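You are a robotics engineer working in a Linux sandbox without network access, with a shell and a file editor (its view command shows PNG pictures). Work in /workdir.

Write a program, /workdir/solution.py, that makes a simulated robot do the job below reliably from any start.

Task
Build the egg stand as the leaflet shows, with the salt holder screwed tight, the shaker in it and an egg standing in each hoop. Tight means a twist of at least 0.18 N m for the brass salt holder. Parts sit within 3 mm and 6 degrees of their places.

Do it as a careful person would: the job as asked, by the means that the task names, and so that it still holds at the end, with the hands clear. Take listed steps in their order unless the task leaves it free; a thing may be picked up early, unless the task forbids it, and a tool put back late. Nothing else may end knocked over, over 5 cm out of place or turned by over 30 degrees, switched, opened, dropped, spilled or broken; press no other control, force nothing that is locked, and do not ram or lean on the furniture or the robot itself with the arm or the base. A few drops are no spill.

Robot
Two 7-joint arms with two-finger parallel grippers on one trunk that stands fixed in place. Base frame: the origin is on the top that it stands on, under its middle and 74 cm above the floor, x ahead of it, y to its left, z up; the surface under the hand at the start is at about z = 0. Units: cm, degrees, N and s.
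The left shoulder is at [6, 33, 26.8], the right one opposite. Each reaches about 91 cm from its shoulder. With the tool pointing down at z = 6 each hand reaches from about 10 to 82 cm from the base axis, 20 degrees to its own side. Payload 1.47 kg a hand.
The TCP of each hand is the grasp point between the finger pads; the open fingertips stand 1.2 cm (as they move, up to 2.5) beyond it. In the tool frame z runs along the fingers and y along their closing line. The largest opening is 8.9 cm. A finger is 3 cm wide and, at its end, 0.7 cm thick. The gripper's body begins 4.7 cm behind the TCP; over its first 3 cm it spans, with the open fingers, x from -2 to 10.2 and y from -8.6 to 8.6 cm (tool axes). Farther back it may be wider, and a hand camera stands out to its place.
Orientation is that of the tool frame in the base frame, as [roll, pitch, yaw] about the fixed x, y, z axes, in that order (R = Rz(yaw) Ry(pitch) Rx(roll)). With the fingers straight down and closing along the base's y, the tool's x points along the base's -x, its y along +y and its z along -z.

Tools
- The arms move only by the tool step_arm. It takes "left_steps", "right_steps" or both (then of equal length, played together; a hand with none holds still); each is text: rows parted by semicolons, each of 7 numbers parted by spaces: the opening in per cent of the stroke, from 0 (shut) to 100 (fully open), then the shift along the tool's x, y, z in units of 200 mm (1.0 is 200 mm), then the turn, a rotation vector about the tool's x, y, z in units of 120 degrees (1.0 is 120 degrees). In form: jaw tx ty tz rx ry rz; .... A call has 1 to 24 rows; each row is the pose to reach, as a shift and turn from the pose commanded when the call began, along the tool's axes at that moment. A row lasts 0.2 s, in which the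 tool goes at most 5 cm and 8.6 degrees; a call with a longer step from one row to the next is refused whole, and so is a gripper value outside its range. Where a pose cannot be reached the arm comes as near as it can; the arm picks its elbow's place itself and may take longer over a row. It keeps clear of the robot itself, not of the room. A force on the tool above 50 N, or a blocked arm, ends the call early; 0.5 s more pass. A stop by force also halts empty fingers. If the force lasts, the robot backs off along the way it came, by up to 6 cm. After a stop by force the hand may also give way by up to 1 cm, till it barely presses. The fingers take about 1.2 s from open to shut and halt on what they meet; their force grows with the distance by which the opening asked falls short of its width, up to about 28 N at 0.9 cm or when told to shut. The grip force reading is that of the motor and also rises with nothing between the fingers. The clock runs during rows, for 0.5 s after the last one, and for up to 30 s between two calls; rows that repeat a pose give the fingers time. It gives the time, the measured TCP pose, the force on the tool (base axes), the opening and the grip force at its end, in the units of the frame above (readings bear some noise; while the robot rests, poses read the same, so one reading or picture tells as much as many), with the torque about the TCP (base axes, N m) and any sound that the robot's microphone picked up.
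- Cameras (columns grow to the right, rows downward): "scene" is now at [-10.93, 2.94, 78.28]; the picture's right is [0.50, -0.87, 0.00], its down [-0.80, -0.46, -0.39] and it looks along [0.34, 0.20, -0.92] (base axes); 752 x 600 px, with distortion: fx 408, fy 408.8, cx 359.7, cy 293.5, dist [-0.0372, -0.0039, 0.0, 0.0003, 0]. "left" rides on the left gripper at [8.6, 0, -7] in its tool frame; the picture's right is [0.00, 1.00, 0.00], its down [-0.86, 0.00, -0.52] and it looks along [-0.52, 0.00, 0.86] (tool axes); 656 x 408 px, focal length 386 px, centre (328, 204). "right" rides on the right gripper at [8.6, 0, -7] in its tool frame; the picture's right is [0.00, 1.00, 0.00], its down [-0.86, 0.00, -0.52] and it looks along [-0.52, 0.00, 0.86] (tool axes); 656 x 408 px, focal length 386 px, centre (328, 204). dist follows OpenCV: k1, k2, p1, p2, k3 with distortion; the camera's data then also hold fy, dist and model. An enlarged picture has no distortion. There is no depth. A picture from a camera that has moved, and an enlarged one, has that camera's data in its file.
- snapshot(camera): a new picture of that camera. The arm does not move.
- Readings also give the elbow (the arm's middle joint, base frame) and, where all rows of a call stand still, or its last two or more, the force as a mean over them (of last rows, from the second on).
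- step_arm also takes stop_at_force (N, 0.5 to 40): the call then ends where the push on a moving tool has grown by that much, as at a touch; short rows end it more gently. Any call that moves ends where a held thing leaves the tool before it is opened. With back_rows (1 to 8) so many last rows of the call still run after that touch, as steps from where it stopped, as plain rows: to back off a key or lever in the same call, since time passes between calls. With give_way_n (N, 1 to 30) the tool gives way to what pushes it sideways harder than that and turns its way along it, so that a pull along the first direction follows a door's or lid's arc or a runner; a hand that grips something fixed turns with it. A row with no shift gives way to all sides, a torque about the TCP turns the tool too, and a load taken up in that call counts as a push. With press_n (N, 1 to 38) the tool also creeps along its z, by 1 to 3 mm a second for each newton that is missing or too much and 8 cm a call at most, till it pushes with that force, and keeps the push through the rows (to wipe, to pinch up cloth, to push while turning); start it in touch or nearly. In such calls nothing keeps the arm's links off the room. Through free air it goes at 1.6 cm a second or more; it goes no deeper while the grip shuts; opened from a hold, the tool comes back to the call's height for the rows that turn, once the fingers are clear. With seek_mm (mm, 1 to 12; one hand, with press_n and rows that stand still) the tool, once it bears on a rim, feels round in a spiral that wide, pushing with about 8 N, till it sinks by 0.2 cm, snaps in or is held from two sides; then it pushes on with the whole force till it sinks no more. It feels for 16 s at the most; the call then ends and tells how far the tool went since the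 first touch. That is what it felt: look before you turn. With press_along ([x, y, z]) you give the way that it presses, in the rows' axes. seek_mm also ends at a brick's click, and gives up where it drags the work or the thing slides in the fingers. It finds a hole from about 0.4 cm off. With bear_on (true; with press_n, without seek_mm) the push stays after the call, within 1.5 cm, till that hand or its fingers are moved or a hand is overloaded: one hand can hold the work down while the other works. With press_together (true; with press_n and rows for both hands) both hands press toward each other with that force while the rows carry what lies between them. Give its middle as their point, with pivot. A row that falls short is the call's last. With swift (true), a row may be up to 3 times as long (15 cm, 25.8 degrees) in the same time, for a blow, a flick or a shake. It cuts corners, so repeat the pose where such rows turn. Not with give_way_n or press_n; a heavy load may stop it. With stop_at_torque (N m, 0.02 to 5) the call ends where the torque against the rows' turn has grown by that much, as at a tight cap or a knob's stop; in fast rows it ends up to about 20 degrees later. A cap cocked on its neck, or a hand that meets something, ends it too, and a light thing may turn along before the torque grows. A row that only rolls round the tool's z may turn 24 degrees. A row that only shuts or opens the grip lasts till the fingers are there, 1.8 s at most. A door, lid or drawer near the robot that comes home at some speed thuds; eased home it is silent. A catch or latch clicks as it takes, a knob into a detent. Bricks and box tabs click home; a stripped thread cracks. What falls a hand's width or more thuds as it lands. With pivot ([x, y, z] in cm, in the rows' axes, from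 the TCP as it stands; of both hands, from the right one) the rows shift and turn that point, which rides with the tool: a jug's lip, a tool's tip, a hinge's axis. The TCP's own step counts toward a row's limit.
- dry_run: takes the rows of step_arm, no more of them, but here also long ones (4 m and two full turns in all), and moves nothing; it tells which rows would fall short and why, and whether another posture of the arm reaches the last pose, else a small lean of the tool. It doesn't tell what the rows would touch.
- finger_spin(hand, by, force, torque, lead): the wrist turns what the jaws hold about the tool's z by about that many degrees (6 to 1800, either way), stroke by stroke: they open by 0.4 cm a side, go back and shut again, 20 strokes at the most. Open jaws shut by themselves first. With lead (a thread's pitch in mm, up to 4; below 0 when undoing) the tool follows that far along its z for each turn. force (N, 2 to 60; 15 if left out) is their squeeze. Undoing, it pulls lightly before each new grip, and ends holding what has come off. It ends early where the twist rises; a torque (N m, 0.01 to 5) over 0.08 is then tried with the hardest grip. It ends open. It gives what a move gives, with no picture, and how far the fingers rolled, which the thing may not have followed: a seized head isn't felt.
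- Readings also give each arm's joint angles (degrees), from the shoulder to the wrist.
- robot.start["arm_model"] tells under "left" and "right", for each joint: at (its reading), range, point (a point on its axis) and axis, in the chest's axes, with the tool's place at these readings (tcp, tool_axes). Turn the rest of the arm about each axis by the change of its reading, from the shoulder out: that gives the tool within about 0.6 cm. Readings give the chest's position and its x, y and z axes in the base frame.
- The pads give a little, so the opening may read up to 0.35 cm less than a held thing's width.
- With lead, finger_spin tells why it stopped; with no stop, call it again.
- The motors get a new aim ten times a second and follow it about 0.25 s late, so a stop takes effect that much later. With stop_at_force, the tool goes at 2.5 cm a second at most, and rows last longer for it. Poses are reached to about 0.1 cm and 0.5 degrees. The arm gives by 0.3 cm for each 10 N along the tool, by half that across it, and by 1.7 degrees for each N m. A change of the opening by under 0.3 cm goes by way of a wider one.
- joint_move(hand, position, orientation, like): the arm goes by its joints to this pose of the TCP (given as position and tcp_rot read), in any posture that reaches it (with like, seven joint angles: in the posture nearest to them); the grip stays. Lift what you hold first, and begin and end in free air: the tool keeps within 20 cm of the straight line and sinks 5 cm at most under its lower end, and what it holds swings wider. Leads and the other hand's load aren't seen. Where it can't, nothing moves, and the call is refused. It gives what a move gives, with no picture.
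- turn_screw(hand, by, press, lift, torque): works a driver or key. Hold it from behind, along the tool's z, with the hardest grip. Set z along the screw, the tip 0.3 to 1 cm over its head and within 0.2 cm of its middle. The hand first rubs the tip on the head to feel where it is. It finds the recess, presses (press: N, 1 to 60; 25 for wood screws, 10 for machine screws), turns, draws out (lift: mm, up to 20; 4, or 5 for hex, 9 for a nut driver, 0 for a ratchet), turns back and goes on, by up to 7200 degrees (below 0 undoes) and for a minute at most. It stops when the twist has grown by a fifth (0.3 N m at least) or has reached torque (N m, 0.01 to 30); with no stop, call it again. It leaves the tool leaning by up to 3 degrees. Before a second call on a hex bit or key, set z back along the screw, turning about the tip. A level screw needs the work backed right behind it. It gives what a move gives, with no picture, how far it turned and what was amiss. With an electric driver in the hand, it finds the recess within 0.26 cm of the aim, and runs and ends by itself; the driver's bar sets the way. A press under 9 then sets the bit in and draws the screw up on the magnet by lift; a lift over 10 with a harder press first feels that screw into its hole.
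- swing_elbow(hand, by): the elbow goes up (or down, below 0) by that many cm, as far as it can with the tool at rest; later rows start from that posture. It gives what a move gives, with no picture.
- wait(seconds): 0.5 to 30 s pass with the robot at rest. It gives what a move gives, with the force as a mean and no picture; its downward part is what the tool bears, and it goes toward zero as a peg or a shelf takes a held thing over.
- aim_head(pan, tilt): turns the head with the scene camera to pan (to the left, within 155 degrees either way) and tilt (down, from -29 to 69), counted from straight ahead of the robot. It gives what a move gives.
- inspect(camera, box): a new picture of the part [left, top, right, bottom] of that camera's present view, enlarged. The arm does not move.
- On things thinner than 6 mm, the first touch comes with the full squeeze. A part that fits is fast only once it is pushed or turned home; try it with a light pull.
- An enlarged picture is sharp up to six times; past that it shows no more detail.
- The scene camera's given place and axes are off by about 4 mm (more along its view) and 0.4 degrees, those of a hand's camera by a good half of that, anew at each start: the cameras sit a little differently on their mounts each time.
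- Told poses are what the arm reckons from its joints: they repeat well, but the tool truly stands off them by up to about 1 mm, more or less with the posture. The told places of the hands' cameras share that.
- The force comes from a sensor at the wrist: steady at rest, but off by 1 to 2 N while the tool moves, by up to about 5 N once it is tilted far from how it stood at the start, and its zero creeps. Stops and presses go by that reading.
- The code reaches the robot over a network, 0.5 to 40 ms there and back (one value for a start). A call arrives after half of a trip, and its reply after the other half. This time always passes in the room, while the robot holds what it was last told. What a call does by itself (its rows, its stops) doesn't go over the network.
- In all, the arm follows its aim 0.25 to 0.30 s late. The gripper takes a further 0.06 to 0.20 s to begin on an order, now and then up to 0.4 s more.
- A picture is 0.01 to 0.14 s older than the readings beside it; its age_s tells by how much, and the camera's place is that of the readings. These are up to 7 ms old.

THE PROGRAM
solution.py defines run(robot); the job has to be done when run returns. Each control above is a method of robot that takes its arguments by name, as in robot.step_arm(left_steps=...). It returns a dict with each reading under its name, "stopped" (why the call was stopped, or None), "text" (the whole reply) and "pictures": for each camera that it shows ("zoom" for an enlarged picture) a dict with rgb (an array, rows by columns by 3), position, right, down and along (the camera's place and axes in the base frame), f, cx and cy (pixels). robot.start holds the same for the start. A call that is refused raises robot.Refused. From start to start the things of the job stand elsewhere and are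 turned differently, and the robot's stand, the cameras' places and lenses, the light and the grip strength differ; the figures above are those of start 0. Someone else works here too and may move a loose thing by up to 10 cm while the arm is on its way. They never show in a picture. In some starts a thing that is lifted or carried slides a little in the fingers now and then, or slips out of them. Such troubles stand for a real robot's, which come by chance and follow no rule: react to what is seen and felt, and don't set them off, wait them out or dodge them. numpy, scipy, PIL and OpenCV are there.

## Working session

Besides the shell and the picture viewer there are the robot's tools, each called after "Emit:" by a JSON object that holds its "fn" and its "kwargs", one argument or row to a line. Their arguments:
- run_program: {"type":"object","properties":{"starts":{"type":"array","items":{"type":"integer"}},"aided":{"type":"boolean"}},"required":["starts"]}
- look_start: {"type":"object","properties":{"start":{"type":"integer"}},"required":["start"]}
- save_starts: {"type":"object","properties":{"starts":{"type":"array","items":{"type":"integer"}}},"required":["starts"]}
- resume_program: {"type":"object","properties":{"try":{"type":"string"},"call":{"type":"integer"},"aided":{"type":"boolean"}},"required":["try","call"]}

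Start 0 reads:
time: 0.0
left_position: [40.02, 50.04, 28.33]
left_tcp_rot: [180.0, 0.0, 180.0]
left_force: [0.0, 0.0, 0.0]
left_moment: [0.0, 0.0, 0.0]
left_width: 8.89
left_finger_force: 0.1
left_joint angles: [-44.7, -19.7, 15.7, 126.8, 5.5, 72.3, 148.4]
left_elbow: [3.41, 28.39, 56.09]
right_position: [39.02, 3.28, 30.39]
right_tcp_rot: [180.0, 0.0, 180.0]
right_force: [0.0, 0.0, 0.0]
right_moment: [0.0, 0.0, 0.0]
right_width: 8.89
right_finger_force: 0.0
right_joint angles: [42.8, 2.2, 5.0, 101.9, -0.2, 76.0, -132.2]
right_elbow: [10.32, -28.41, 55.9]
chest position: [0.0, 0.01, 26.79]
chest axes: [[1.0, -0.0002, 0.0], [0.0002, 1.0, 0.0], [0.0, 0.0, 1.0]]
head pan, tilt: [30.1, 67.0]
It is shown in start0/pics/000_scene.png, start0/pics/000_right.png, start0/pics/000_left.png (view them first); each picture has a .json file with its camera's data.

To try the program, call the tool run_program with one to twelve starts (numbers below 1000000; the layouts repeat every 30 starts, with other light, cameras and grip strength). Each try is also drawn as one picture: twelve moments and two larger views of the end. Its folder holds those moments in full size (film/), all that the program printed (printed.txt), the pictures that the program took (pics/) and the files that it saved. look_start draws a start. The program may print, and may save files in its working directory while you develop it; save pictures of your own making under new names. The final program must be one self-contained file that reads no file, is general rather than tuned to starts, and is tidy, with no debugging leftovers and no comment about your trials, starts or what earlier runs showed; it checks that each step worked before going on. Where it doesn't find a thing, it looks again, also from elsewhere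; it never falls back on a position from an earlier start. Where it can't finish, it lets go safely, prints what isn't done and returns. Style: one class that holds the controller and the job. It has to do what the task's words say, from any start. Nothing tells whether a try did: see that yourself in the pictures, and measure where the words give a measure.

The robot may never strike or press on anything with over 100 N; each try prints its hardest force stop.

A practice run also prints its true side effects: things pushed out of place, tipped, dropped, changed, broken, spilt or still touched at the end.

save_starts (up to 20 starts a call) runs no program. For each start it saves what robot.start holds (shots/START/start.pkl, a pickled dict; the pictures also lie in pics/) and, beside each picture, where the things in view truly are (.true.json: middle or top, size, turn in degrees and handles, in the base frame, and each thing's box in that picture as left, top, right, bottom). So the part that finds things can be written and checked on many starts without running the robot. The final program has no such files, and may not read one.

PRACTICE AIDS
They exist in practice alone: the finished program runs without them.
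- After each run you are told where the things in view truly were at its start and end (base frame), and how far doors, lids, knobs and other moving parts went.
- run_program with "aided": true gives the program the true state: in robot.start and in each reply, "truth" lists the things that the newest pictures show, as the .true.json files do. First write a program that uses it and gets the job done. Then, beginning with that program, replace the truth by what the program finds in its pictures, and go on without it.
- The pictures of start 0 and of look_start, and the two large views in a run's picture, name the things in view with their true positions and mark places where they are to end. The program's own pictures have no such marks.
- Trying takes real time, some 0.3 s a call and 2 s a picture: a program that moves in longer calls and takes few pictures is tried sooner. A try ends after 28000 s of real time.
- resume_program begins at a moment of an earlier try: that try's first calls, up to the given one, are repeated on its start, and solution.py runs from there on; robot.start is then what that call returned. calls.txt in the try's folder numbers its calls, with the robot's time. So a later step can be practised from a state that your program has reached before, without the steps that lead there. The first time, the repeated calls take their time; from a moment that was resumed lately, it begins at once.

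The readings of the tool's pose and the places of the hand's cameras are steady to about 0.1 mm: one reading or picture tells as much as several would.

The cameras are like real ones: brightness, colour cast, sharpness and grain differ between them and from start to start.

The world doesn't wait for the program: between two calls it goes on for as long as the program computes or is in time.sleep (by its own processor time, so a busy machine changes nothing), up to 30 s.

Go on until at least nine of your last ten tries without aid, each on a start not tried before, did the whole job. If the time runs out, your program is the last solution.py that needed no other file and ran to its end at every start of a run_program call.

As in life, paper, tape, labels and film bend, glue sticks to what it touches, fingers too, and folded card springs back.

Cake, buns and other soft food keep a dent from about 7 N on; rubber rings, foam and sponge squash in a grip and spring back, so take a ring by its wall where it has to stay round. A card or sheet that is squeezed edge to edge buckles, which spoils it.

```bash
cd /workdir; ls -laR . | head -50; for f in start0/pics/*.json; do echo $f; cat $f; echo; done; nproc; free -g; python3 -c "import cv2, numpy, scipy; print(cv2.__version__, numpy.__version__, scipy.__version__)"
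```

```text
.:
total 16
drwxr-xr-x  4 agent agent 4096 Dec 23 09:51 .
drwxr-xr-x 22 root  root  4096 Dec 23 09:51 ..
drwxr-xr-x  2 agent agent 4096 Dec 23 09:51 pics
drwxr-xr-x  3 agent agent 4096 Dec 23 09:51 start0

./pics:
total 8
drwxr-xr-x 2 agent agent 4096 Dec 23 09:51 .
drwxr-xr-x 4 agent agent 4096 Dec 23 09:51 ..

./start0:
total 12
drwxr-xr-x 3 agent agent 4096 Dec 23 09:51 .
drwxr-xr-x 4 agent agent 4096 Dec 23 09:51 ..
drwxr-xr-x 2 agent agent 4096 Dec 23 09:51 pics

./start0/pics:
total 1284
drwxr-xr-x 2 agent agent   4096 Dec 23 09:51 .
drwxr-xr-x 3 agent agent   4096 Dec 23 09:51 ..
-rw-r--r-- 1 agent agent    191 Jan  1  1970 000_left.json
-rw-r--r-- 1 agent agent 324385 Jan  1  1970 000_left.png
-rw-r--r-- 1 agent agent    184 Jan  1  1970 000_right.json
-rw-r--r-- 1 agent agent 369389 Jan  1  1970 000_right.png
-rw-r--r-- 1 agent agent    270 Jan  1  1970 000_scene.json
-rw-r--r-- 1 agent agent 591024 Jan  1  1970 000_scene.png
start0/pics/000_left.json
{"position": [31.37, 50.17, 35.33], "right": [0.0001, 1.0, -0.0], "down": [0.8563, -0.0001, 0.5165], "along": [0.5165, -0.0001, -0.8563], "f": 385.8, "cx": 328.0, "cy": 204.0, "age_s": 0.111}
start0/pics/000_right.json
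{"position": [30.37, 3.3, 37.52], "right": [-0.0001, 1.0, -0.0], "down": [0.856, 0.0001, 0.517], "along": [0.517, 0.0001, -0.856], "f": 385.8, "cx": 328.0, "cy": 204.0, "age_s": 0.081}
start0/pics/000_scene.json
{"position": [-10.93, 2.94, 78.28], "right": [0.5016, -0.8651, 0.0], "down": [-0.7964, -0.4618, -0.3907], "along": [0.3379, 0.196, -0.9205], "f": 408.0, "cx": 359.7, "cy": 293.5, "fy": 408.8, "dist": [-0.0372, -0.0039, 0.0, 0.0003, 0], "model": "radial", "age_s": 0.092}
2
               total        used        free      shared  buff/cache   available
Mem:               3           0           3           0           0           3
Swap:              0           0           0
4.12.0 2.3.5 1.16.1
```

View /workdir/start0/pics/000_scene.png

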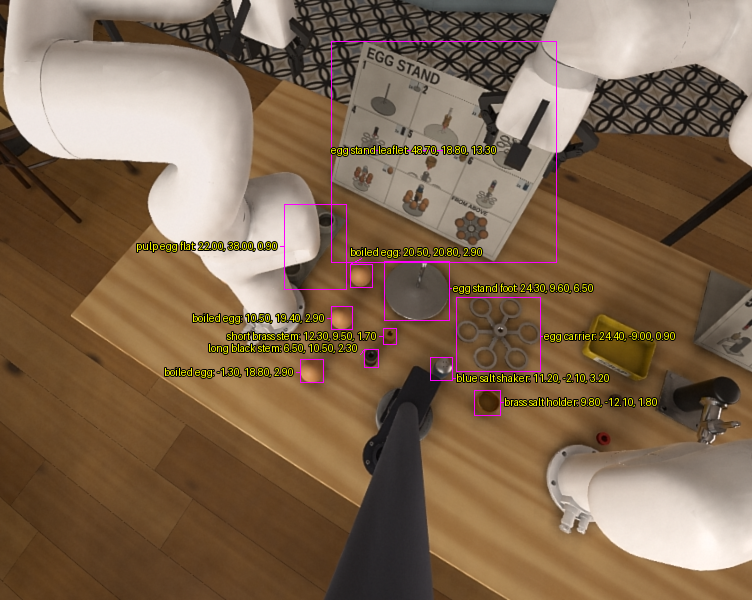

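View /workdir/start0/pics/000_right.png

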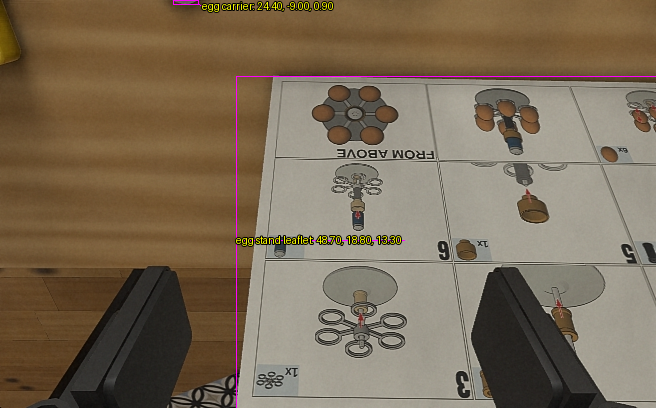

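View /workdir/start0/pics/000_left.png

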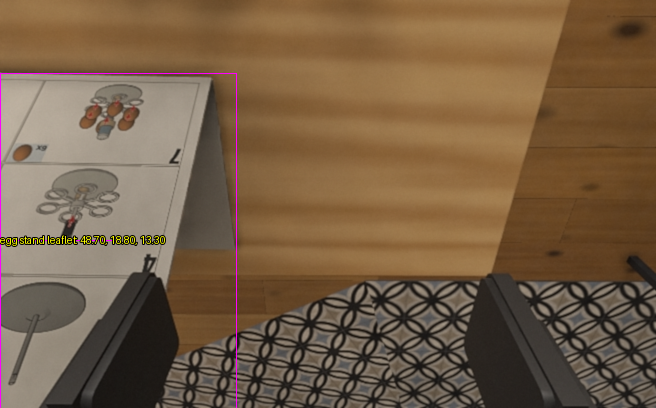

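Emit:
{"fn": "save_starts", "kwargs": {
  "starts": [0,1,2,3,4,5,6,7,8,9,10,11,12,13,14,15,16,17,18,19]
}}

```text
shots/0: start.pkl, pics/000_scene.true.json, pics/000_right.true.json, pics/000_left.true.json
shots/1: start.pkl, pics/000_scene.true.json, pics/000_right.true.json, pics/000_left.true.json
shots/2: start.pkl, pics/000_scene.true.json, pics/000_right.true.json, pics/000_left.true.json
shots/3: start.pkl, pics/000_scene.true.json, pics/000_right.true.json, pics/000_left.true.json
shots/4: start.pkl, pics/000_scene.true.json, pics/000_right.true.json, pics/000_left.true.json
shots/5: start.pkl, pics/000_scene.true.json, pics/000_right.true.json, pics/000_left.true.json
shots/6: start.pkl, pics/000_scene.true.json, pics/000_right.true.json, pics/000_left.true.json
shots/7: start.pkl, pics/000_scene.true.json, pics/000_right.true.json, pics/000_left.true.json
shots/8: start.pkl, pics/000_scene.true.json, pics/000_right.true.json, pics/000_left.true.json
shots/9: start.pkl, pics/000_scene.true.json, pics/000_right.true.json, pics/000_left.true.json
shots/10: start.pkl, pics/000_scene.true.json, pics/000_right.true.json, pics/000_left.true.json
shots/11: start.pkl, pics/000_scene.true.json, pics/000_right.true.json, pics/000_left.true.json
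shots/12: start.pkl, pics/000_scene.true.json, pics/000_right.true.json, pics/000_left.true.json
shots/13: start.pkl, pics/000_scene.true.json, pics/000_right.true.json, pics/000_left.true.json
shots/14: start.pkl, pics/000_scene.true.json, pics/000_right.true.json, pics/000_left.true.json
shots/15: start.pkl, pics/000_scene.true.json, pics/000_right.true.json, pics/000_left.true.json
shots/16: start.pkl, pics/000_scene.true.json, pics/000_right.true.json, pics/000_left.true.json
shots/17: start.pkl, pics/000_scene.true.json, pics/000_right.true.json, pics/000_left.true.json
shots/18: start.pkl, pics/000_scene.true.json, pics/000_right.true.json, pics/000_left.true.json
shots/19: start.pkl, pics/000_scene.true.json, pics/000_right.true.json, pics/000_left.true.json
```

Emit:
{"fn": "save_starts", "kwargs": {
  "starts": [20,21,22,23,24,25,26,27,28,29]
}}

```text
shots/20: start.pkl, pics/000_scene.true.json, pics/000_right.true.json, pics/000_left.true.json
shots/21: start.pkl, pics/000_scene.true.json, pics/000_right.true.json, pics/000_left.true.json
shots/22: start.pkl, pics/000_scene.true.json, pics/000_right.true.json, pics/000_left.true.json
shots/23: start.pkl, pics/000_scene.true.json, pics/000_right.true.json, pics/000_left.true.json
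shots/24: start.pkl, pics/000_scene.true.json, pics/000_right.true.json, pics/000_left.true.json
shots/25: start.pkl, pics/000_scene.true.json, pics/000_right.true.json, pics/000_left.true.json
shots/26: start.pkl, pics/000_scene.true.json, pics/000_right.true.json, pics/000_left.true.json
shots/27: start.pkl, pics/000_scene.true.json, pics/000_right.true.json, pics/000_left.true.json
shots/28: start.pkl, pics/000_scene.true.json, pics/000_right.true.json, pics/000_left.true.json
shots/29: start.pkl, pics/000_scene.true.json, pics/000_right.true.json, pics/000_left.true.json
```

```bash
cd /workdir; ls -R shots/0; cat shots/0/pics/000_scene.true.json; echo; python3 -c "
import pickle
d=pickle.load(open('shots/0/start.pkl','rb'))
for k,v in d.items():
    if k=='pictures':
        for c,p in v.items(): print(c,{a:(b if a!='rgb' else b.shape) for a,b in p.items()})
    else: print(k,':',v)
"
```

```text
shots/0:
pics
start.pkl

shots/0/pics:
000_left.json
000_left.png
000_left.true.json
000_right.json
000_right.png
000_right.true.json
000_scene.json
000_scene.png
000_scene.true.json
{"time_s": 0.0, "things": [{"name": "egg stand foot", "centre": [24.3, 9.6, 6.5], "size": [13.5, 13.5, 12.9], "yaw": -88.0, "tilt": 0, "foot_top_z": [0.0, 12.9], "box": [384, 261, 449, 320]}, {"name": "short brass stem", "centre": [12.3, 9.5, 1.7], "size": [2.3, 2.3, 3.4], "yaw": -12.0, "tilt": 0, "foot_top_z": [0.0, 3.4], "box": [383, 328, 396, 344]}, {"name": "egg carrier", "centre": [24.4, -9.0, 0.9], "size": [16.9, 15.2, 1.8], "yaw": 178.0, "tilt": 0, "foot_top_z": [0.0, 1.8], "box": [456, 297, 540, 371]}, {"name": "long black stem", "centre": [6.5, 10.5, 2.3], "size": [2.3, 2.3, 4.6], "yaw": -70.0, "tilt": 0, "foot_top_z": [0.0, 4.6], "box": [364, 349, 378, 367]}, {"name": "blue salt shaker",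 "centre": [11.2, -2.1, 3.2], "size": [3.2, 3.2, 6.3], "yaw": -179.0, "tilt": 0, "foot_top_z": [0.0, 6.3], "box": [430, 357, 452, 380]}, {"name": "boiled egg", "centre": [20.5, 20.8, 2.9], "size": [4.4, 4.4, 5.7], "yaw": 166.0, "tilt": 0, "foot_top_z": [0.0, 5.7], "box": [350, 264, 372, 287]}, {"name": "boiled egg", "centre": [-1.3, 18.8, 2.9], "size": [4.4, 4.4, 5.7], "yaw": 107.0, "tilt": 0, "foot_top_z": [0.0, 5.7], "box": [300, 359, 323, 382]}, {"name": "boiled egg", "centre": [10.5, 19.4, 2.9], "size": [4.4, 4.4, 5.7], "yaw": 129.0, "tilt": 0, "foot_top_z": [0.0, 5.7], "box": [331, 306, 352, 329]}, {"name": "brass salt holder", "centre": [9.8, -12.1, 1.8], "size": [4.1, 4.1, 3.6], "yaw": -61.0, "tilt": 0, "foot_top_z": [0.0, 3.6], "box": [474, 390, 500, 415]}, {"name": "egg stand leaflet", "centre": [48.7, 18.8, 13.3], "size": [42.0, 19.3, 26.5], "yaw": -91.0, "tilt": 0, "foot_top_z": [0.0, 26.5], "box": [331, 41, 556, 262]}, {"name": "pulp egg flat", "centre": [22.0, 38.0, 0.9], "size": [13.6, 20.0, 1.8], "yaw": -90.0, "tilt": 0, "foot_top_z": [0.0, 1.8], "box": [284, 204, 346, 289]}]}
stopped : None
text : time: 0.0
left_position: [40.02, 50.04, 28.33]
left_tcp_rot: [180.0, 0.0, 180.0]
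left_force: [0.0, 0.0, 0.0]
left_moment: [0.0, 0.0, 0.0]
left_width: 8.89
left_finger_force: 0.1
left_joint angles: [-44.7, -19.7, 15.7, 126.8, 5.5, 72.3, 148.4]
left_elbow: [3.41, 28.39, 56.09]
right_position: [39.02, 3.28, 30.39]
right_tcp_rot: [180.0, 0.0, 180.0]
right_force: [0.0, 0.0, 0.0]
right_moment: [0.0, 0.0, 0.0]
right_width: 8.89
right_finger_force: 0.0
right_joint angles: [42.8, 2.2, 5.0, 101.9, -0.2, 76.0, -132.2]
right_elbow: [10.32, -28.41, 55.9]
chest position: [0.0, 0.01, 26.79]
chest axes: [[1.0, -0.0002, 0.0], [0.0002, 1.0, 0.0], [0.0, 0.0, 1.0]]
head pan, tilt: [30.1, 67.0]
time : 0.0
left_position : [40.02, 50.04, 28.33]
left_tcp_rot : [180.0, 0.0, 180.0]
left_force : [0.0, 0.0, 0.0]
left_moment : [0.0, 0.0, 0.0]
left_width : 8.89
left_finger_force : 0.1
left_joint angles : [-44.7, -19.7, 15.7, 126.8, 5.5, 72.3, 148.4]
left_elbow : [3.41, 28.39, 56.09]
right_position : [39.02, 3.28, 30.39]
right_tcp_rot : [180.0, 0.0, 180.0]
right_force : [0.0, 0.0, 0.0]
right_moment : [0.0, 0.0, 0.0]
right_width : 8.89
right_finger_force : 0.0
right_joint angles : [42.8, 2.2, 5.0, 101.9, -0.2, 76.0, -132.2]
right_elbow : [10.32, -28.41, 55.9]
chest position : [0.0, 0.01, 26.79]
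chest axes : [[1.0, -0.0002, 0.0], [0.0002, 1.0, 0.0], [0.0, 0.0, 1.0]]
head pan, tilt : [30.1, 67.0]
scene {'position': array([-10.93,   2.94,  78.28]), 'right': array([ 0.5016, -0.8651,  0.    ]), 'down': array([-0.7964, -0.4618, -0.3907]), 'along': array([ 0.3379,  0.196 , -0.9205]), 'f': 408.0, 'cx': 359.7, 'cy': 293.5, 'fy': 408.8, 'dist': array([-0.0372, -0.0039,  0.    ,  0.0003,  0.    ]), 'model': 'radial', 'age_s': 0.092, 'rgb': (600, 752, 3)}
right {'position': array([30.37,  3.3 , 37.52]), 'right': array([-1.e-04,  1.e+00, -0.e+00]), 'down': array([8.56e-01, 1.00e-04, 5.17e-01]), 'along': array([ 5.17e-01,  1.00e-04, -8.56e-01]), 'f': 385.8, 'cx': 328.0, 'cy': 204.0, 'age_s': 0.081, 'rgb': (408, 656, 3)}
left {'position': array([31.37, 50.17, 35.33]), 'right': array([ 1.e-04,  1.e+00, -0.e+00]), 'down': array([ 8.563e-01, -1.000e-04,  5.165e-01]), 'along': array([ 5.165e-01, -1.000e-04, -8.563e-01]), 'f': 385.8, 'cx': 328.0, 'cy': 204.0, 'age_s': 0.111, 'rgb': (408, 656, 3)}
arm_model : {'left': {'at': [-44.69, -19.74, 15.67, 126.83, 5.49, 72.31, 148.41], 'range': [[-175.0, 175.0], [-116.0, 118.0], [-175.0, 175.0], [-3.0, 181.0], [-175.0, 175.0], [-95.0, 178.0], [-175.0, 175.0]], 'point': [[6.0, 33.0, 0.0], [6.0, 33.0, 0.0], [-1.03, 26.04, 27.58], [3.35, 28.38, 29.29], [33.53, 46.06, 26.23], [33.53, 46.06, 26.23], [40.0, 50.04, 16.52]], 'axis': [[0.0, 0.0, -1.0], [-0.7033, 0.7109, 0.0], [0.2401, 0.2375, -0.9413], [-0.4964, 0.8633, 0.0912], [-0.8116, -0.4988, 0.304], [-0.5236, 0.852, 0.0001], [0.0002, 0.0, 1.0]], 'slides': [False, False, False, False, False, False, False], 'tcp': [40.0, 50.04, 1.55], 'tool_axes': [[-1.0, 0.0003, 0.0002], [0.0003, 1.0, 0.0], [-0.0002, 0.0, -1.0]]}, 'right': {'at': [42.78, 2.17, 5.03, 101.86, -0.2, 75.97, -132.15], 'range': [[-175.0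, 175.0], [-116.0, 118.0], [-175.0, 175.0], [-3.0, 181.0], [-175.0, 175.0], [-95.0, 178.0], [-175.0, 175.0]], 'point': [[6.0, -33.0, 0.0], [6.0, -33.0, 0.0], [6.81, -32.25, 29.28], [10.34, -28.36, 29.08], [33.91, -2.35, 28.31], [33.91, -2.35, 28.31], [39.02, 3.29, 18.61]], 'axis': [[0.0, 0.0, 1.0], [-0.6792, 0.734, 0.0], [0.0278, 0.0257, 0.9993], [-0.7409, 0.6717, 0.0033], [0.651, 0.7193, -0.2423], [-0.7414, 0.671, -0.0001], [0.0002, 0.0, -1.0]], 'slides': [False, False, False, False, False, False, False], 'tcp': [39.02, 3.29, 3.63], 'tool_axes': [[-1.0, -0.0001, -0.0002], [-0.0001, 1.0, 0.0], [0.0002, 0.0, -1.0]]}}
```

```bash
cd /workdir; python3 -c "
import pickle,json
for s in range(30):
    d=pickle.load(open(f'shots/{s}/start.pkl','rb'))
    print('==',s,d['left_position'],d['right_position'],d['head pan, tilt'],d['pictures']['scene']['position'],d['pictures']['scene']['f'],d['pictures']['left']['f'], d['chest position'])
    t=json.load(open(f'shots/{s}/pics/000_scene.true.json'))
    for x in t['things']:
        print('   ',x['name'],x['centre'],x['size'],x['yaw'],x['tilt'])
" | head -230
```

```text
== 0 [40.02, 50.04, 28.33] [39.02, 3.28, 30.39] [30.1, 67.0] [-10.93   2.94  78.28] 408.0 385.8 [0.0, 0.01, 26.79]
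    egg stand foot [24.3, 9.6, 6.5] [13.5, 13.5, 12.9] -88.0 0
    short brass stem [12.3, 9.5, 1.7] [2.3, 2.3, 3.4] -12.0 0
    egg carrier [24.4, -9.0, 0.9] [16.9, 15.2, 1.8] 178.0 0
    long black stem [6.5, 10.5, 2.3] [2.3, 2.3, 4.6] -70.0 0
    blue salt shaker [11.2, -2.1, 3.2] [3.2, 3.2, 6.3] -179.0 0
    boiled egg [20.5, 20.8, 2.9] [4.4, 4.4, 5.7] 166.0 0
    boiled egg [-1.3, 18.8, 2.9] [4.4, 4.4, 5.7] 107.0 0
    boiled egg [10.5, 19.4, 2.9] [4.4, 4.4, 5.7] 129.0 0
    brass salt holder [9.8, -12.1, 1.8] [4.1, 4.1, 3.6] -61.0 0
    egg stand leaflet [48.7, 18.8, 13.3] [42.0, 19.3, 26.5] -91.0 0
    pulp egg flat [22.0, 38.0, 0.9] [13.6, 20.0, 1.8] -90.0 0
== 1 [36.1, 39.31, 32.09] [46.22, 2.06, 27.12] [23.0, 63.8] [-10.23   2.45  78.61] 414.9 385.8 [-0.01, 0.0, 26.81]
    egg stand foot [28.9, 16.0, 6.5] [13.5, 13.5, 12.9] -85.0 0
    short brass stem [15.6, -0.7, 1.7] [2.3, 2.3, 3.4] -99.0 0
    egg carrier [37.5, -5.5, 0.9] [16.9, 15.2, 1.8] -49.0 0
    long black stem [7.5, -13.0, 2.3] [2.3, 2.3, 4.6] -62.0 0
    boiled egg [26.9, 28.6, 2.9] [4.4, 4.4, 5.7] 53.0 0
    boiled egg [49.0, 42.9, 2.9] [4.4, 4.4, 5.7] -109.0 0
    boiled egg [46.5, 52.6, 2.9] [4.4, 4.4, 5.7] 23.0 0
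    boiled egg [43.2, 16.8, 2.9] [4.4, 4.4, 5.7] 66.0 0
    boiled egg [46.4, 25.4, 2.9] [4.4, 4.4, 5.7] -52.0 0
    brass salt holder [14.0, 24.2, 1.8] [4.1, 4.1, 3.6] -141.0 0
    egg stand leaflet [61.5, 16.2, 13.3] [42.0, 19.3, 26.5] -91.0 0
    pulp egg flat [32.0, 43.0, 0.9] [13.6, 20.0, 1.8] -90.0 0
    yellow scrap tray [43.0, -26.0, 1.3] [12.0, 9.0, 2.6] -90.0 0
    worn brown seal [33.0, -29.0, 0.4] [2.2, 2.2, 0.8] -90.0 0
== 2 [44.68, 46.02, 26.16] [45.67, 7.54, 25.47] [16.2, 59.7] [-9.51  1.88 79.09] 371.2 385.8 [0.02, 0.0, 26.81]
    egg stand foot [35.0, 18.4, 6.5] [13.5, 13.5, 12.9] -78.0 0
    short brass stem [48.0, 6.8, 1.7] [2.3, 2.3, 3.4] -31.0 0
    egg carrier [28.5, -2.3, 0.9] [16.9, 15.2, 1.8] -87.0 0
    long black stem [18.2, -18.8, 2.3] [2.3, 2.3, 4.6] 149.0 0
    blue salt shaker [13.3, 7.3, 3.2] [3.2, 3.2, 6.3] 174.0 0
    boiled egg [18.4, 31.8, 2.9] [4.4, 4.4, 5.7] -156.0 0
    boiled egg [17.0, 18.0, 2.9] [4.4, 4.4, 5.7] 64.0 0
    boiled egg [36.2, 31.6, 2.9] [4.4, 4.4, 5.7] 100.0 0
    boiled egg [53.0, 45.2, 2.9] [4.4, 4.4, 5.7] -150.0 0
    brass salt holder [27.1, -18.7, 1.8] [4.1, 4.1, 3.6] -99.0 0
    egg stand leaflet [61.9, 17.0, 13.3] [42.0, 19.3, 26.5] -90.0 0
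    pulp egg flat [32.0, 43.0, 0.9] [13.6, 20.0, 1.8] -90.0 0
    yellow scrap tray [43.0, -26.0, 1.3] [12.0, 9.0, 2.6] -90.0 0Traceback (most recent call last):
  File "<string>", line 5, in <module>
    print('==',s,d['left_position'],d['right_position'],d['head pan, tilt'],d['pictures']['scene']['position'],d['pictures']['scene']['f'],d['pictures']['left']['f'], d['chest position'])
                                                        ~^^^^^^^^^^^^^^^^^^
KeyError: 'head pan, tilt'
```

```bash
cd /workdir; mkdir -p view; python3 -c "
from PIL import Image
import pickle
for k in range(5):
    W=Image.new('RGB',(752*3,600*2))
    for i in range(6):
        d=pickle.load(open(f'shots/{k*6+i}/start.pkl','rb'))
        W.paste(Image.fromarray(d['pictures']['scene']['rgb']),((i%3)*752,(i//3)*600))
    W.save(f'view/m{k}.png')
"
```

```text
(no output)
```

```bash
cd /workdir; python3 -c "
import pickle,json
for s in range(3,30):
    d=pickle.load(open(f'shots/{s}/start.pkl','rb'))
    print('==',s,d['left_position'],d['right_position'],d.get('head pan, tilt'),d['pictures']['scene']['position'],d['pictures']['scene']['f'],d['pictures']['left']['f'], d['chest position'])
    t=json.load(open(f'shots/{s}/pics/000_scene.true.json'))
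    print('   ', '; '.join(f\"{x['name']} {x['centre'][:2]} {x['yaw']:.0f}\"+(f' TILT{x[\"tilt\"]}' if x['tilt'] else '') for x in t['things']))
"; python3 -c "
import pickle
d=pickle.load(open('shots/3/start.pkl','rb'));print(d['text'])"
```

```text
== 3 [38.94, 4.29, 33.82] [37.13, -27.72, 34.46] None [ -49.18 -198.09   59.86] 609.5 385.8 [-0.0, 0.0, 26.8]
    egg stand foot [34.8, -2.8] -90; egg carrier [39.3, -21.3] 94; long black stem [27.2, -37.6] -148; blue salt shaker [29.0, 11.1] 97; boiled egg [9.7, 10.9] -64; boiled egg [38.0, 9.4] -108; boiled egg [15.5, 27.3] -157; boiled egg [45.2, 11.9] 2; boiled egg [46.3, -0.1] 160; egg stand leaflet [61.6, -5.2] -90; pulp egg flat [32.0, 23.0] -90; yellow scrap tray [43.0, -46.0] -90; worn brown seal [33.0, -49.0] -90; new red seal [25.0, -49.0] -90
== 4 [41.87, 48.51, 26.55] [46.23, 2.09, 29.4] [34.5, 62.7] [-10.72   3.63  78.74] 362.2 385.8 [-0.01, 0.01, 26.8]
    egg stand foot [35.1, 17.6] -157; short brass stem [11.4, -1.0] -161; egg carrier [31.4, -2.3] -87; long black stem [15.5, 22.8] 116; blue salt shaker [20.7, 17.2] -110; boiled egg [5.0, 43.0] 135; boiled egg [46.3, 56.6] -137; boiled egg [6.7, 20.1] 13; boiled egg [26.9, 32.1] -11; brass salt holder [17.9, -6.2] -89; pulp egg flat [27.0, 48.0] -90; egg stand leaflet [56.9, 22.0] -90; yellow scrap tray [38.0, -21.0] -90; worn brown seal [28.0, -24.0] -90
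== 5 [43.72, 15.19, 25.12] [43.18, -24.81, 34.19] [1.3, 62.5] [-9.57  0.15 78.76] 353.4 385.8 [-0.0, 0.01, 26.78]
    egg stand foot [34.1, -5.7] 166; short brass stem [8.8, -20.9] -7; egg carrier [40.3, -26.0] 80; long black stem [17.5, 3.4] 66; blue salt shaker [40.3, 11.1] 62; boiled egg [57.8, 40.8] -52 TILT93; boiled egg [17.0, -4.9] 155; boiled egg [32.6, 34.9] 0; boiled egg [5.0, 16.6] -164; boiled egg [47.4, 4.5] 131; boiled egg [23.2, 10.6] -19; brass salt holder [24.3, -19.6] -176; pulp egg flat [33.2, 22.8] -95; egg stand leaflet [61.9, -3.0] -90; yellow scrap tray [43.0, -46.0] -90; worn brown seal [33.0, -49.0] -90
== 6 [38.51, 51.23, 29.22] [46.23, 3.14, 25.5] [31.9, 60.1] [-10.3    3.54  79.04] 403.2 385.8 [0.0, -0.01, 26.8]
    egg stand foot [34.2, 26.6] -89; short brass stem [27.8, -4.2] -73; egg carrier [39.4, 5.5] 93; long black stem [26.4, 8.9] -105; blue salt shaker [50.0, 53.4] -104; boiled egg [23.3, 18.6] 13; boiled egg [46.4, 36.2] -55; boiled egg [34.7, 41.0] -54; boiled egg [33.3, 66.4] 80; brass salt holder [15.5, 0.6] 102; pulp egg flat [32.0, 53.0] -90; yellow scrap tray [43.0, -16.0] -90; egg stand leaflet [61.9, 27.0] -90; worn brown seal [33.0, -19.0] -90; new red seal [25.0, -19.0] -90
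== 7 [43.61, 39.79, 28.32] [66.57, -33.01, 21.64] [11.1, 61.3] [-9.54  1.27 78.9 ] 406.5 385.8 [0.0, -0.01, 26.78]
    egg stand foot [31.8, 0.0] 114; short brass stem [26.9, 14.5] 71; egg carrier [31.6, -20.0] -8; long black stem [18.4, -15.8] -45; blue salt shaker [46.0, 4.3] -62; boiled egg [43.5, 20.2] -33; boiled egg [35.7, 34.0] 4 TILT40; boiled egg [16.4, 32.1] 33; boiled egg [45.7, 43.9] -91; boiled egg [47.8, 31.8] -76; brass salt holder [19.4, 14.9] -175; pulp egg flat [32.1, 33.1] -90; yellow scrap tray [43.0, -36.0] -90; worn brown seal [33.0, -39.0] -90; beer tap leaflet [61.9, -71.0] -90; egg stand leaflet [61.9, 7.0] -90
== 8 [33.42, 47.2, 34.97] [46.18, 2.89, 32.53] None [-62.86 228.99 147.44] 771.6 385.8 [0.01, -0.0, 26.8]
    egg stand foot [37.5, 18.0] 91; short brass stem [23.9, 12.3] -91; egg carrier [34.0, -1.3] -175; long black stem [20.0, 17.2] -158; blue salt shaker [18.7, 33.0] -147; boiled egg [25.7, 28.2] 136; boiled egg [27.7, 37.7] -133; boiled egg [40.4, 47.8] 73; boiled egg [39.4, 30.7] -142; boiled egg [7.8, 57.1] 98; brass salt holder [20.2, -18.4] -28; egg stand leaflet [56.9, 22.0] -90; pulp egg flat [27.0, 48.0] -90; yellow scrap tray [38.0, -21.0] -90
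== 9 [44.23, 48.21, 24.52] [46.26, 0.26, 26.12] [13.4, 63.1] [-9.81  1.48 78.7 ] 343.8 385.8 [-0.01, -0.01, 26.81]
    egg stand foot [28.8, 13.9] -18; short brass stem [6.9, -3.3] -9; egg carrier [25.4, -16.4] -90; long black stem [27.4, -3.9] 63; blue salt shaker [20.6, 0.7] 75; boiled egg [25.8, 31.6] -149; boiled egg [1.9, 19.7] 148; boiled egg [14.5, 14.3] 92; boiled egg [41.1, 37.3] 57; boiled egg [9.0, 3.0] 45; brass salt holder [7.8, -21.0] 127; egg stand leaflet [49.8, 8.8] -91; pulp egg flat [23.1, 31.8] -95
== 10 [43.82, 46.74, 26.54] [54.93, -32.93, 26.54] [29.6, 59.6] [-10.11   3.35  79.1 ] 367.8 385.8 [-0.01, -0.0, 26.81]
    egg stand foot [40.2, 27.3] 102; short brass stem [23.6, 29.9] -105; egg carrier [39.9, 7.2] -102; long black stem [20.9, 22.1] 148; blue salt shaker [21.9, 15.8] 114; boiled egg [34.0, 41.0] -98; boiled egg [27.6, 23.9] 46; boiled egg [49.0, 53.3] 179; brass salt holder [17.8, 2.9] 173; beer tap leaflet [61.9, -51.0] -90; pulp egg flat [32.0, 53.0] -90; egg stand leaflet [60.5, 26.8] -89; yellow scrap tray [43.0, -16.0] -90; worn brown seal [33.0, -19.0] -90; peg board [26.0, -48.5] -90; new red seal [25.0, -19.0] -90
== 11 [36.54, 28.45, 34.37] [39.0, -4.19, 30.76] [2.2, 63.9] [-9.75  0.25 78.61] 415.1 385.8 [0.0, -0.01, 26.82]
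    egg stand foot [38.4, 5.2] -172; short brass stem [14.3, -17.9] 173; egg carrier [38.7, -16.4] 59; long black stem [20.2, -2.2] 25; blue salt shaker [14.1, 4.4] 147; boiled egg [46.9, 41.1] -27; boiled egg [9.1, 15.0] 34; boiled egg [16.5, 20.5] -81; boiled egg [42.1, 21.8] 76; boiled egg [51.5, 32.9] -133; boiled egg [31.7, 21.0] 69; brass salt holder [21.8, 13.1] 121; egg stand leaflet [61.9, 7.0] -90; pulp egg flat [32.0, 33.0] -90; yellow scrap tray [43.0, -36.0] -90
== 12 [35.77, 15.99, 32.22] [35.0, -17.46, 34.59] [-12.4, 65.0] [-10.02  -1.31  78.49] 401.2 385.8 [-0.0, -0.0, 26.81]
    egg stand foot [36.6, -12.0] -83; short brass stem [23.6, -2.9] 19; egg carrier [39.7, -38.9] -167; long black stem [25.7, -11.2] 161; blue salt shaker [29.9, -0.9] -25; boiled egg [51.8, 14.6] 111; boiled egg [33.8, 25.5] 59; boiled egg [7.4, 14.4] 180; boiled egg [24.2, -19.8] -174; boiled egg [44.0, -0.5] 173; boiled egg [13.3, 0.5] 8; brass salt holder [36.7, -24.9] -165; pulp egg flat [32.0, 13.0] -90; egg stand leaflet [61.9, -13.0] -90
== 13 [37.48, 52.02, 31.76] [46.21, 2.48, 28.22] [27.7, 58.7] [-9.91  3.19 79.21] 430.1 385.8 [-0.0, -0.0, 26.81]
    egg stand foot [33.6, 27.8] 82; short brass stem [35.0, -11.6] 125; egg carrier [31.3, 5.2] -18; long black stem [14.5, 20.0] -129; boiled egg [20.5, 31.5] 94; boiled egg [47.2, 38.9] -179; boiled egg [58.4, 38.7] 133; boiled egg [51.6, 57.1] -29; brass salt holder [14.7, 6.1] -88; egg stand leaflet [58.2, 11.7] -94; pulp egg flat [32.0, 48.0] -90; yellow scrap tray [43.0, -21.0] -90; worn brown seal [33.0, -24.0] -90; new red seal [25.0, -24.0] -90
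== 14 [44.55, 48.9, 34.99] [46.28, 0.4, 27.06] None [-100.86  300.3   117.43] 795.3 385.8 [0.01, -0.01, 26.81]
    egg stand foot [37.7, 7.0] 19; short brass stem [19.7, 19.8] -92; egg carrier [36.6, -16.9] -78; blue salt shaker [34.2, 21.7] 23; boiled egg [21.3, 43.4] -101; boiled egg [15.8, -6.3] -150; boiled egg [40.8, 46.0] -76; boiled egg [35.8, 36.2] 120 TILT3; boiled egg [30.0, 47.1] -158; boiled egg [25.4, 1.6] -180; brass salt holder [13.3, -15.1] 50; egg stand leaflet [61.0, 13.0] -88; pulp egg flat [35.8, 32.8] -89
== 15 [46.26, 1.39, 24.65] [42.34, -38.56, 24.75] [-23.6, 65.2] [-10.41  -2.44  78.47] 375.3 385.8 [0.01, -0.0, 26.82]
    egg stand foot [31.8, -15.8] 49; egg carrier [35.6, -44.3] 14; long black stem [19.1, -17.3] 146; blue salt shaker [47.8, 11.6] -151; boiled egg [8.2, 9.3] 1; boiled egg [0.5, -8.9] 75; boiled egg [17.5, 20.7] 171; boiled egg [8.9, -18.8] 12; boiled egg [30.5, 18.4] 53; boiled egg [42.2, 0.4] 57; brass salt holder [31.7, -30.5] -81; egg stand leaflet [56.9, -18.0] -90; pulp egg flat [27.0, 8.0] -90; yellow scrap tray [38.0, -61.0] -90
== 16 [41.13, 21.26, 29.64] [37.88, -9.85, 32.82] None [-115.39 -242.5   151.54] 795.3 385.8 [-0.01, 0.0, 26.81]
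    egg stand foot [37.9, 5.1] 0; short brass stem [13.6, 5.9] -149; egg carrier [35.4, -15.7] 123; long black stem [25.1, -35.1] -35; blue salt shaker [12.8, 11.1] 10; boiled egg [36.7, 39.8] 129; boiled egg [16.2, -4.1] -110; boiled egg [46.4, 18.0] -137; boiled egg [52.8, 25.6] 111; boiled egg [10.2, 19.4] 130; pulp egg flat [32.0, 23.0] -90; egg stand leaflet [61.2, -3.5] -92
== 17 [43.25, 47.23, 25.02] [45.9, 5.83, 25.56] None [-47.67 224.75  94.88] 644.1 385.8 [0.01, -0.01, 26.8]
    egg stand foot [38.9, 27.8] 126; short brass stem [20.3, 35.7] -11; egg carrier [39.4, 3.7] 97; blue salt shaker [16.9, 12.4] -142; boiled egg [13.1, 42.2] 73; boiled egg [7.5, 57.5] 136; boiled egg [44.6, 64.2] 106; boiled egg [15.2, 23.2] -73; boiled egg [47.4, 55.2] -23; boiled egg [46.9, 46.2] 54; brass salt holder [21.7, -5.0] 4; pulp egg flat [32.0, 53.0] -90; egg stand leaflet [61.9, 27.0] -90; yellow scrap tray [43.0, -16.0] -90
== 18 [37.17, 27.53, 32.5] [45.1, -10.09, 27.26] [3.6, 64.2] [-9.79  0.39 78.57] 368.7 385.8 [0.02, 0.01, 26.82]
    egg stand foot [39.3, -1.6] 5; short brass stem [10.8, -6.2] 108; egg carrier [35.7, -25.6] 160; long black stem [15.2, -19.6] -25; blue salt shaker [36.3, 9.9] -175; boiled egg [18.7, -10.8] 108; boiled egg [48.9, 33.7] -11; boiled egg [28.2, 33.9] -31; boiled egg [27.2, -6.4] -61; boiled egg [14.8, 18.2] 67; boiled egg [25.7, 9.9] 3 TILT85; brass salt holder [7.8, -18.8] 123; egg stand leaflet [61.9, -3.0] -90; pulp egg flat [32.7, 21.7] -89; yellow scrap tray [43.0, -46.0] -90
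== 19 [44.44, 12.88, 25.73] [34.94, -17.62, 33.05] [-1.2, 64.5] [-9.81 -0.13 78.55] 429.8 385.8 [0.0, -0.01, 26.81]
    egg stand foot [30.6, -10.7] -80; short brass stem [19.7, -18.5] 4; egg carrier [34.0, -33.7] -94; long black stem [41.4, -6.9] -159; blue salt shaker [11.7, 15.3] 130; boiled egg [8.7, 8.5] 29; boiled egg [48.7, 11.8] -101; boiled egg [32.6, 30.6] -165; boiled egg [16.4, -2.2] 145; boiled egg [28.0, 6.0] -19; boiled egg [46.6, 28.0] 147; brass salt holder [7.9, -7.4] 156; pulp egg flat [27.0, 18.0] -90; egg stand leaflet [55.3, -15.9] -87
== 20 [45.74, 33.55, 24.7] [38.65, -5.74, 30.07] [11.3, 62.2] [-9.66  1.26 78.8 ] 355.8 385.8 [-0.0, -0.0, 26.8]
    egg stand foot [42.2, 5.1] -8; short brass stem [17.2, 2.3] -31; egg carrier [31.9, -17.8] -74; long black stem [28.8, 3.5] -108; boiled egg [11.3, 10.6] -92; boiled egg [7.3, 20.0] 105; boiled egg [34.5, 21.0] -23; boiled egg [41.3, 21.9] 91; boiled egg [21.3, 8.5] -144; boiled egg [47.0, 31.1] 107; brass salt holder [16.0, -10.4] -54; pulp egg flat [32.0, 33.0] -90; egg stand leaflet [61.2, 9.2] -91; yellow scrap tray [43.0, -36.0] -90; worn brown seal [33.0, -39.0] -90
== 21 [46.16, 3.27, 26.35] [41.44, -28.87, 24.41] [-15.8, 60.4] [-9.57 -1.82 79.  ] 390.0 385.8 [-0.01, -0.01, 26.8]
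    egg stand foot [42.2, -15.4] 175; short brass stem [29.1, -12.7] 114; egg carrier [37.2, -35.4] 57; long black stem [29.1, -20.0] 138; blue salt shaker [29.2, -2.4] 174; boiled egg [17.4, 0.9] 169; boiled egg [20.5, -10.3] -47; boiled egg [46.9, -2.7] -16; boiled egg [35.2, -0.8] 8; boiled egg [52.9, 15.2] 24; boiled egg [14.4, 12.3] -11; egg stand leaflet [61.9, -13.0] -90; pulp egg flat [32.0, 13.0] -90; yellow scrap tray [43.0, -56.0] -90; worn brown seal [33.0, -59.0] -90; new red seal [25.0, -59.0] -90
== 22 [44.5, 12.79, 27.1] [41.76, -19.93, 28.44] None [ -38.61 -196.92   88.3 ] 601.5 385.8 [-0.0, -0.0, 26.8]
    egg stand foot [35.0, -14.2] -85; short brass stem [28.2, -0.1] -91; egg carrier [38.6, -35.5] -30; long black stem [48.1, -14.4] 104; blue salt shaker [24.1, -5.2] -96; boiled egg [16.6, -10.6] -172; boiled egg [23.8, 5.3] -14; boiled egg [46.4, -4.2] -177; boiled egg [9.6, -3.3] 152; boiled egg [37.0, 21.0] -9; boiled egg [38.5, 1.3] 58; brass salt holder [16.4, -17.3] -155; egg stand leaflet [61.2, -11.6] -91; pulp egg flat [32.3, 15.6] -101
== 23 [37.35, 54.2, 30.44] [45.58, 8.07, 24.51] [21.0, 62.1] [-9.95  2.32 78.81] 346.2 385.8 [-0.01, -0.02, 26.8]
    egg stand foot [36.9, 13.4] -97; short brass stem [35.0, 2.4] 155; egg carrier [41.1, -11.8] -76; long black stem [22.2, 16.8] -26; blue salt shaker [21.8, 24.7] -34; boiled egg [42.7, 25.5] -43; boiled egg [49.7, 52.1] -73; boiled egg [11.8, 19.8] -68; boiled egg [54.9, 40.9] -146; boiled egg [23.0, 1.8] -15; brass salt holder [11.1, -11.3] 99; egg stand leaflet [61.9, 12.0] -90; pulp egg flat [32.0, 38.0] -90
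== 24 [39.33, 45.6, 32.39] [38.38, 7.7, 31.99] [27.3, 60.3] [-10.05   3.07  79.01] 363.8 385.8 [0.0, 0.0, 26.8]
    egg stand foot [34.8, 24.3] 0; short brass stem [15.8, -7.8] 1; egg carrier [38.7, -2.4] 84; long black stem [19.4, 8.7] 117; blue salt shaker [28.5, 10.2] 7; boiled egg [23.7, 25.5] 82; boiled egg [20.9, 18.1] 102; boiled egg [50.5, 50.3] -123; boiled egg [48.1, 25.1] -90; boiled egg [41.6, 37.3] -95; brass salt holder [23.2, -8.7] 103; pulp egg flat [35.1, 41.2] -95; egg stand leaflet [61.9, 17.0] -90
== 25 [40.71, 47.64, 30.45] [46.28, 0.63, 31.82] [-0.7, 65.8] [-9.98e+00 -6.00e-02  7.84e+01] 417.3 385.8 [0.0, 0.0, 26.79]
    egg stand foot [32.7, -3.9] -87; short brass stem [10.1, -11.8] -55; egg carrier [37.6, -24.1] -2; long black stem [32.4, 11.9] -97; blue salt shaker [12.5, -6.6] -87; boiled egg [13.4, 8.6] 118; boiled egg [42.1, 35.2] 132; boiled egg [47.4, 18.6] -28; boiled egg [14.8, 0.2] -74; boiled egg [6.8, 19.2] -43; boiled egg [43.9, 10.6] 138; brass salt holder [21.6, -8.9] -177; egg stand leaflet [61.9, -3.0] -90; pulp egg flat [32.0, 23.0] -90
== 26 [46.38, 47.3, 34.86] [46.32, -0.68, 24.97] [7.4, 63.0] [-9.69  0.82 78.71] 389.9 385.8 [0.0, 0.01, 26.79]
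    egg stand foot [39.2, 4.0] -177; short brass stem [9.2, 3.6] -59; egg carrier [34.3, -16.9] -54; long black stem [20.8, 4.5] -151; blue salt shaker [22.4, -0.8] 103; boiled egg [25.3, 19.7] -65; boiled egg [47.5, 43.0] -53; boiled egg [22.2, 10.9] 77; boiled egg [31.5, 33.5] 52; boiled egg [42.4, 15.9] 20; boiled egg [11.0, 11.9] 65; brass salt holder [12.9, -18.6] 127; egg stand leaflet [61.9, 7.0] -90; pulp egg flat [28.1, 34.3] -95; yellow scrap tray [43.0, -36.0] -90
== 27 [43.26, 16.28, 24.97] [41.66, -20.13, 29.75] None [-98.06 277.98 119.42] 795.3 385.8 [0.01, -0.02, 26.78]
    egg stand foot [36.4, -11.5] -86; short brass stem [38.2, -42.9] -122; egg carrier [37.5, -30.0] 8; long black stem [13.8, -5.7] 37; blue salt shaker [16.2, -15.8] -140; boiled egg [39.7, 0.3] 17; boiled egg [10.9, 5.6] -31; boiled egg [33.4, 28.6] -83; boiled egg [57.6, 16.1] -150; pulp egg flat [32.0, 13.0] -90; egg stand leaflet [61.1, -13.2] -91
== 28 [43.59, 37.75, 30.24] [38.83, -5.08, 33.76] None [-75.52 246.76 114.  ] 744.0 385.8 [0.0, -0.0, 26.82]
    egg stand foot [37.5, 6.8] -94; short brass stem [26.9, 12.6] 44; egg carrier [39.0, -16.7] 12; blue salt shaker [41.3, 21.1] -32; boiled egg [54.5, 35.0] 38; boiled egg [2.8, 17.6] 4; boiled egg [10.9, 41.8] -138; boiled egg [23.4, 20.2] -168; brass salt holder [11.1, -9.6] 20; pulp egg flat [32.0, 33.0] -90; egg stand leaflet [61.3, 8.3] -91
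== 29 [47.95, 38.05, 30.49] [48.31, -10.67, 26.02] [-9.5, 64.9] [-9.95 -1.01 78.49] 364.9 385.8 [0.0, -0.0, 26.81]
    egg stand foot [26.8, -1.8] -91; short brass stem [8.8, -14.9] -145; egg carrier [26.7, -24.0] -63; long black stem [8.8, -19.7] 5; blue salt shaker [2.7, -8.6] 159; boiled egg [9.2, 1.4] -72; boiled egg [42.1, 13.9] -50; boiled egg [39.0, 5.9] 57; boiled egg [38.7, -7.8] -175; boiled egg [32.3, 33.9] -73; boiled egg [15.4, -8.0] -121; egg stand leaflet [56.9, -8.0] -90; pulp egg flat [27.0, 18.0] -90
time: 0.0
left_position: [38.94, 4.29, 33.82]
left_tcp_rot: [-180.0, 0.0, 180.0]
left_force: [0.0, 0.0, 0.0]
left_moment: [0.0, 0.0, 0.0]
left_width: 8.87
left_finger_force: 0.1
left_joint angles: [32.4, -8.3, 7.9, 107.7, 1.1, 80.4, -139.9]
left_elbow: [6.4, 31.9, 56.51]
right_position: [37.13, -27.72, 34.46]
right_tcp_rot: [-180.0, 0.1, 179.9]
right_force: [0.0, 0.0, 0.0]
right_moment: [0.0, 0.0, 0.0]
right_width: 8.87
right_finger_force: 0.2
right_joint angles: [72.2, -47.0, -39.4, 124.8, -27.9, 94.3, -139.3]
right_elbow: [3.39, -51.8, 49.69]
chest position: [-0.0, 0.0, 26.8]
chest axes: [[1.0, -0.0002, 0.0], [0.0002, 1.0, 0.0], [0.0, 0.0, 1.0]]
```

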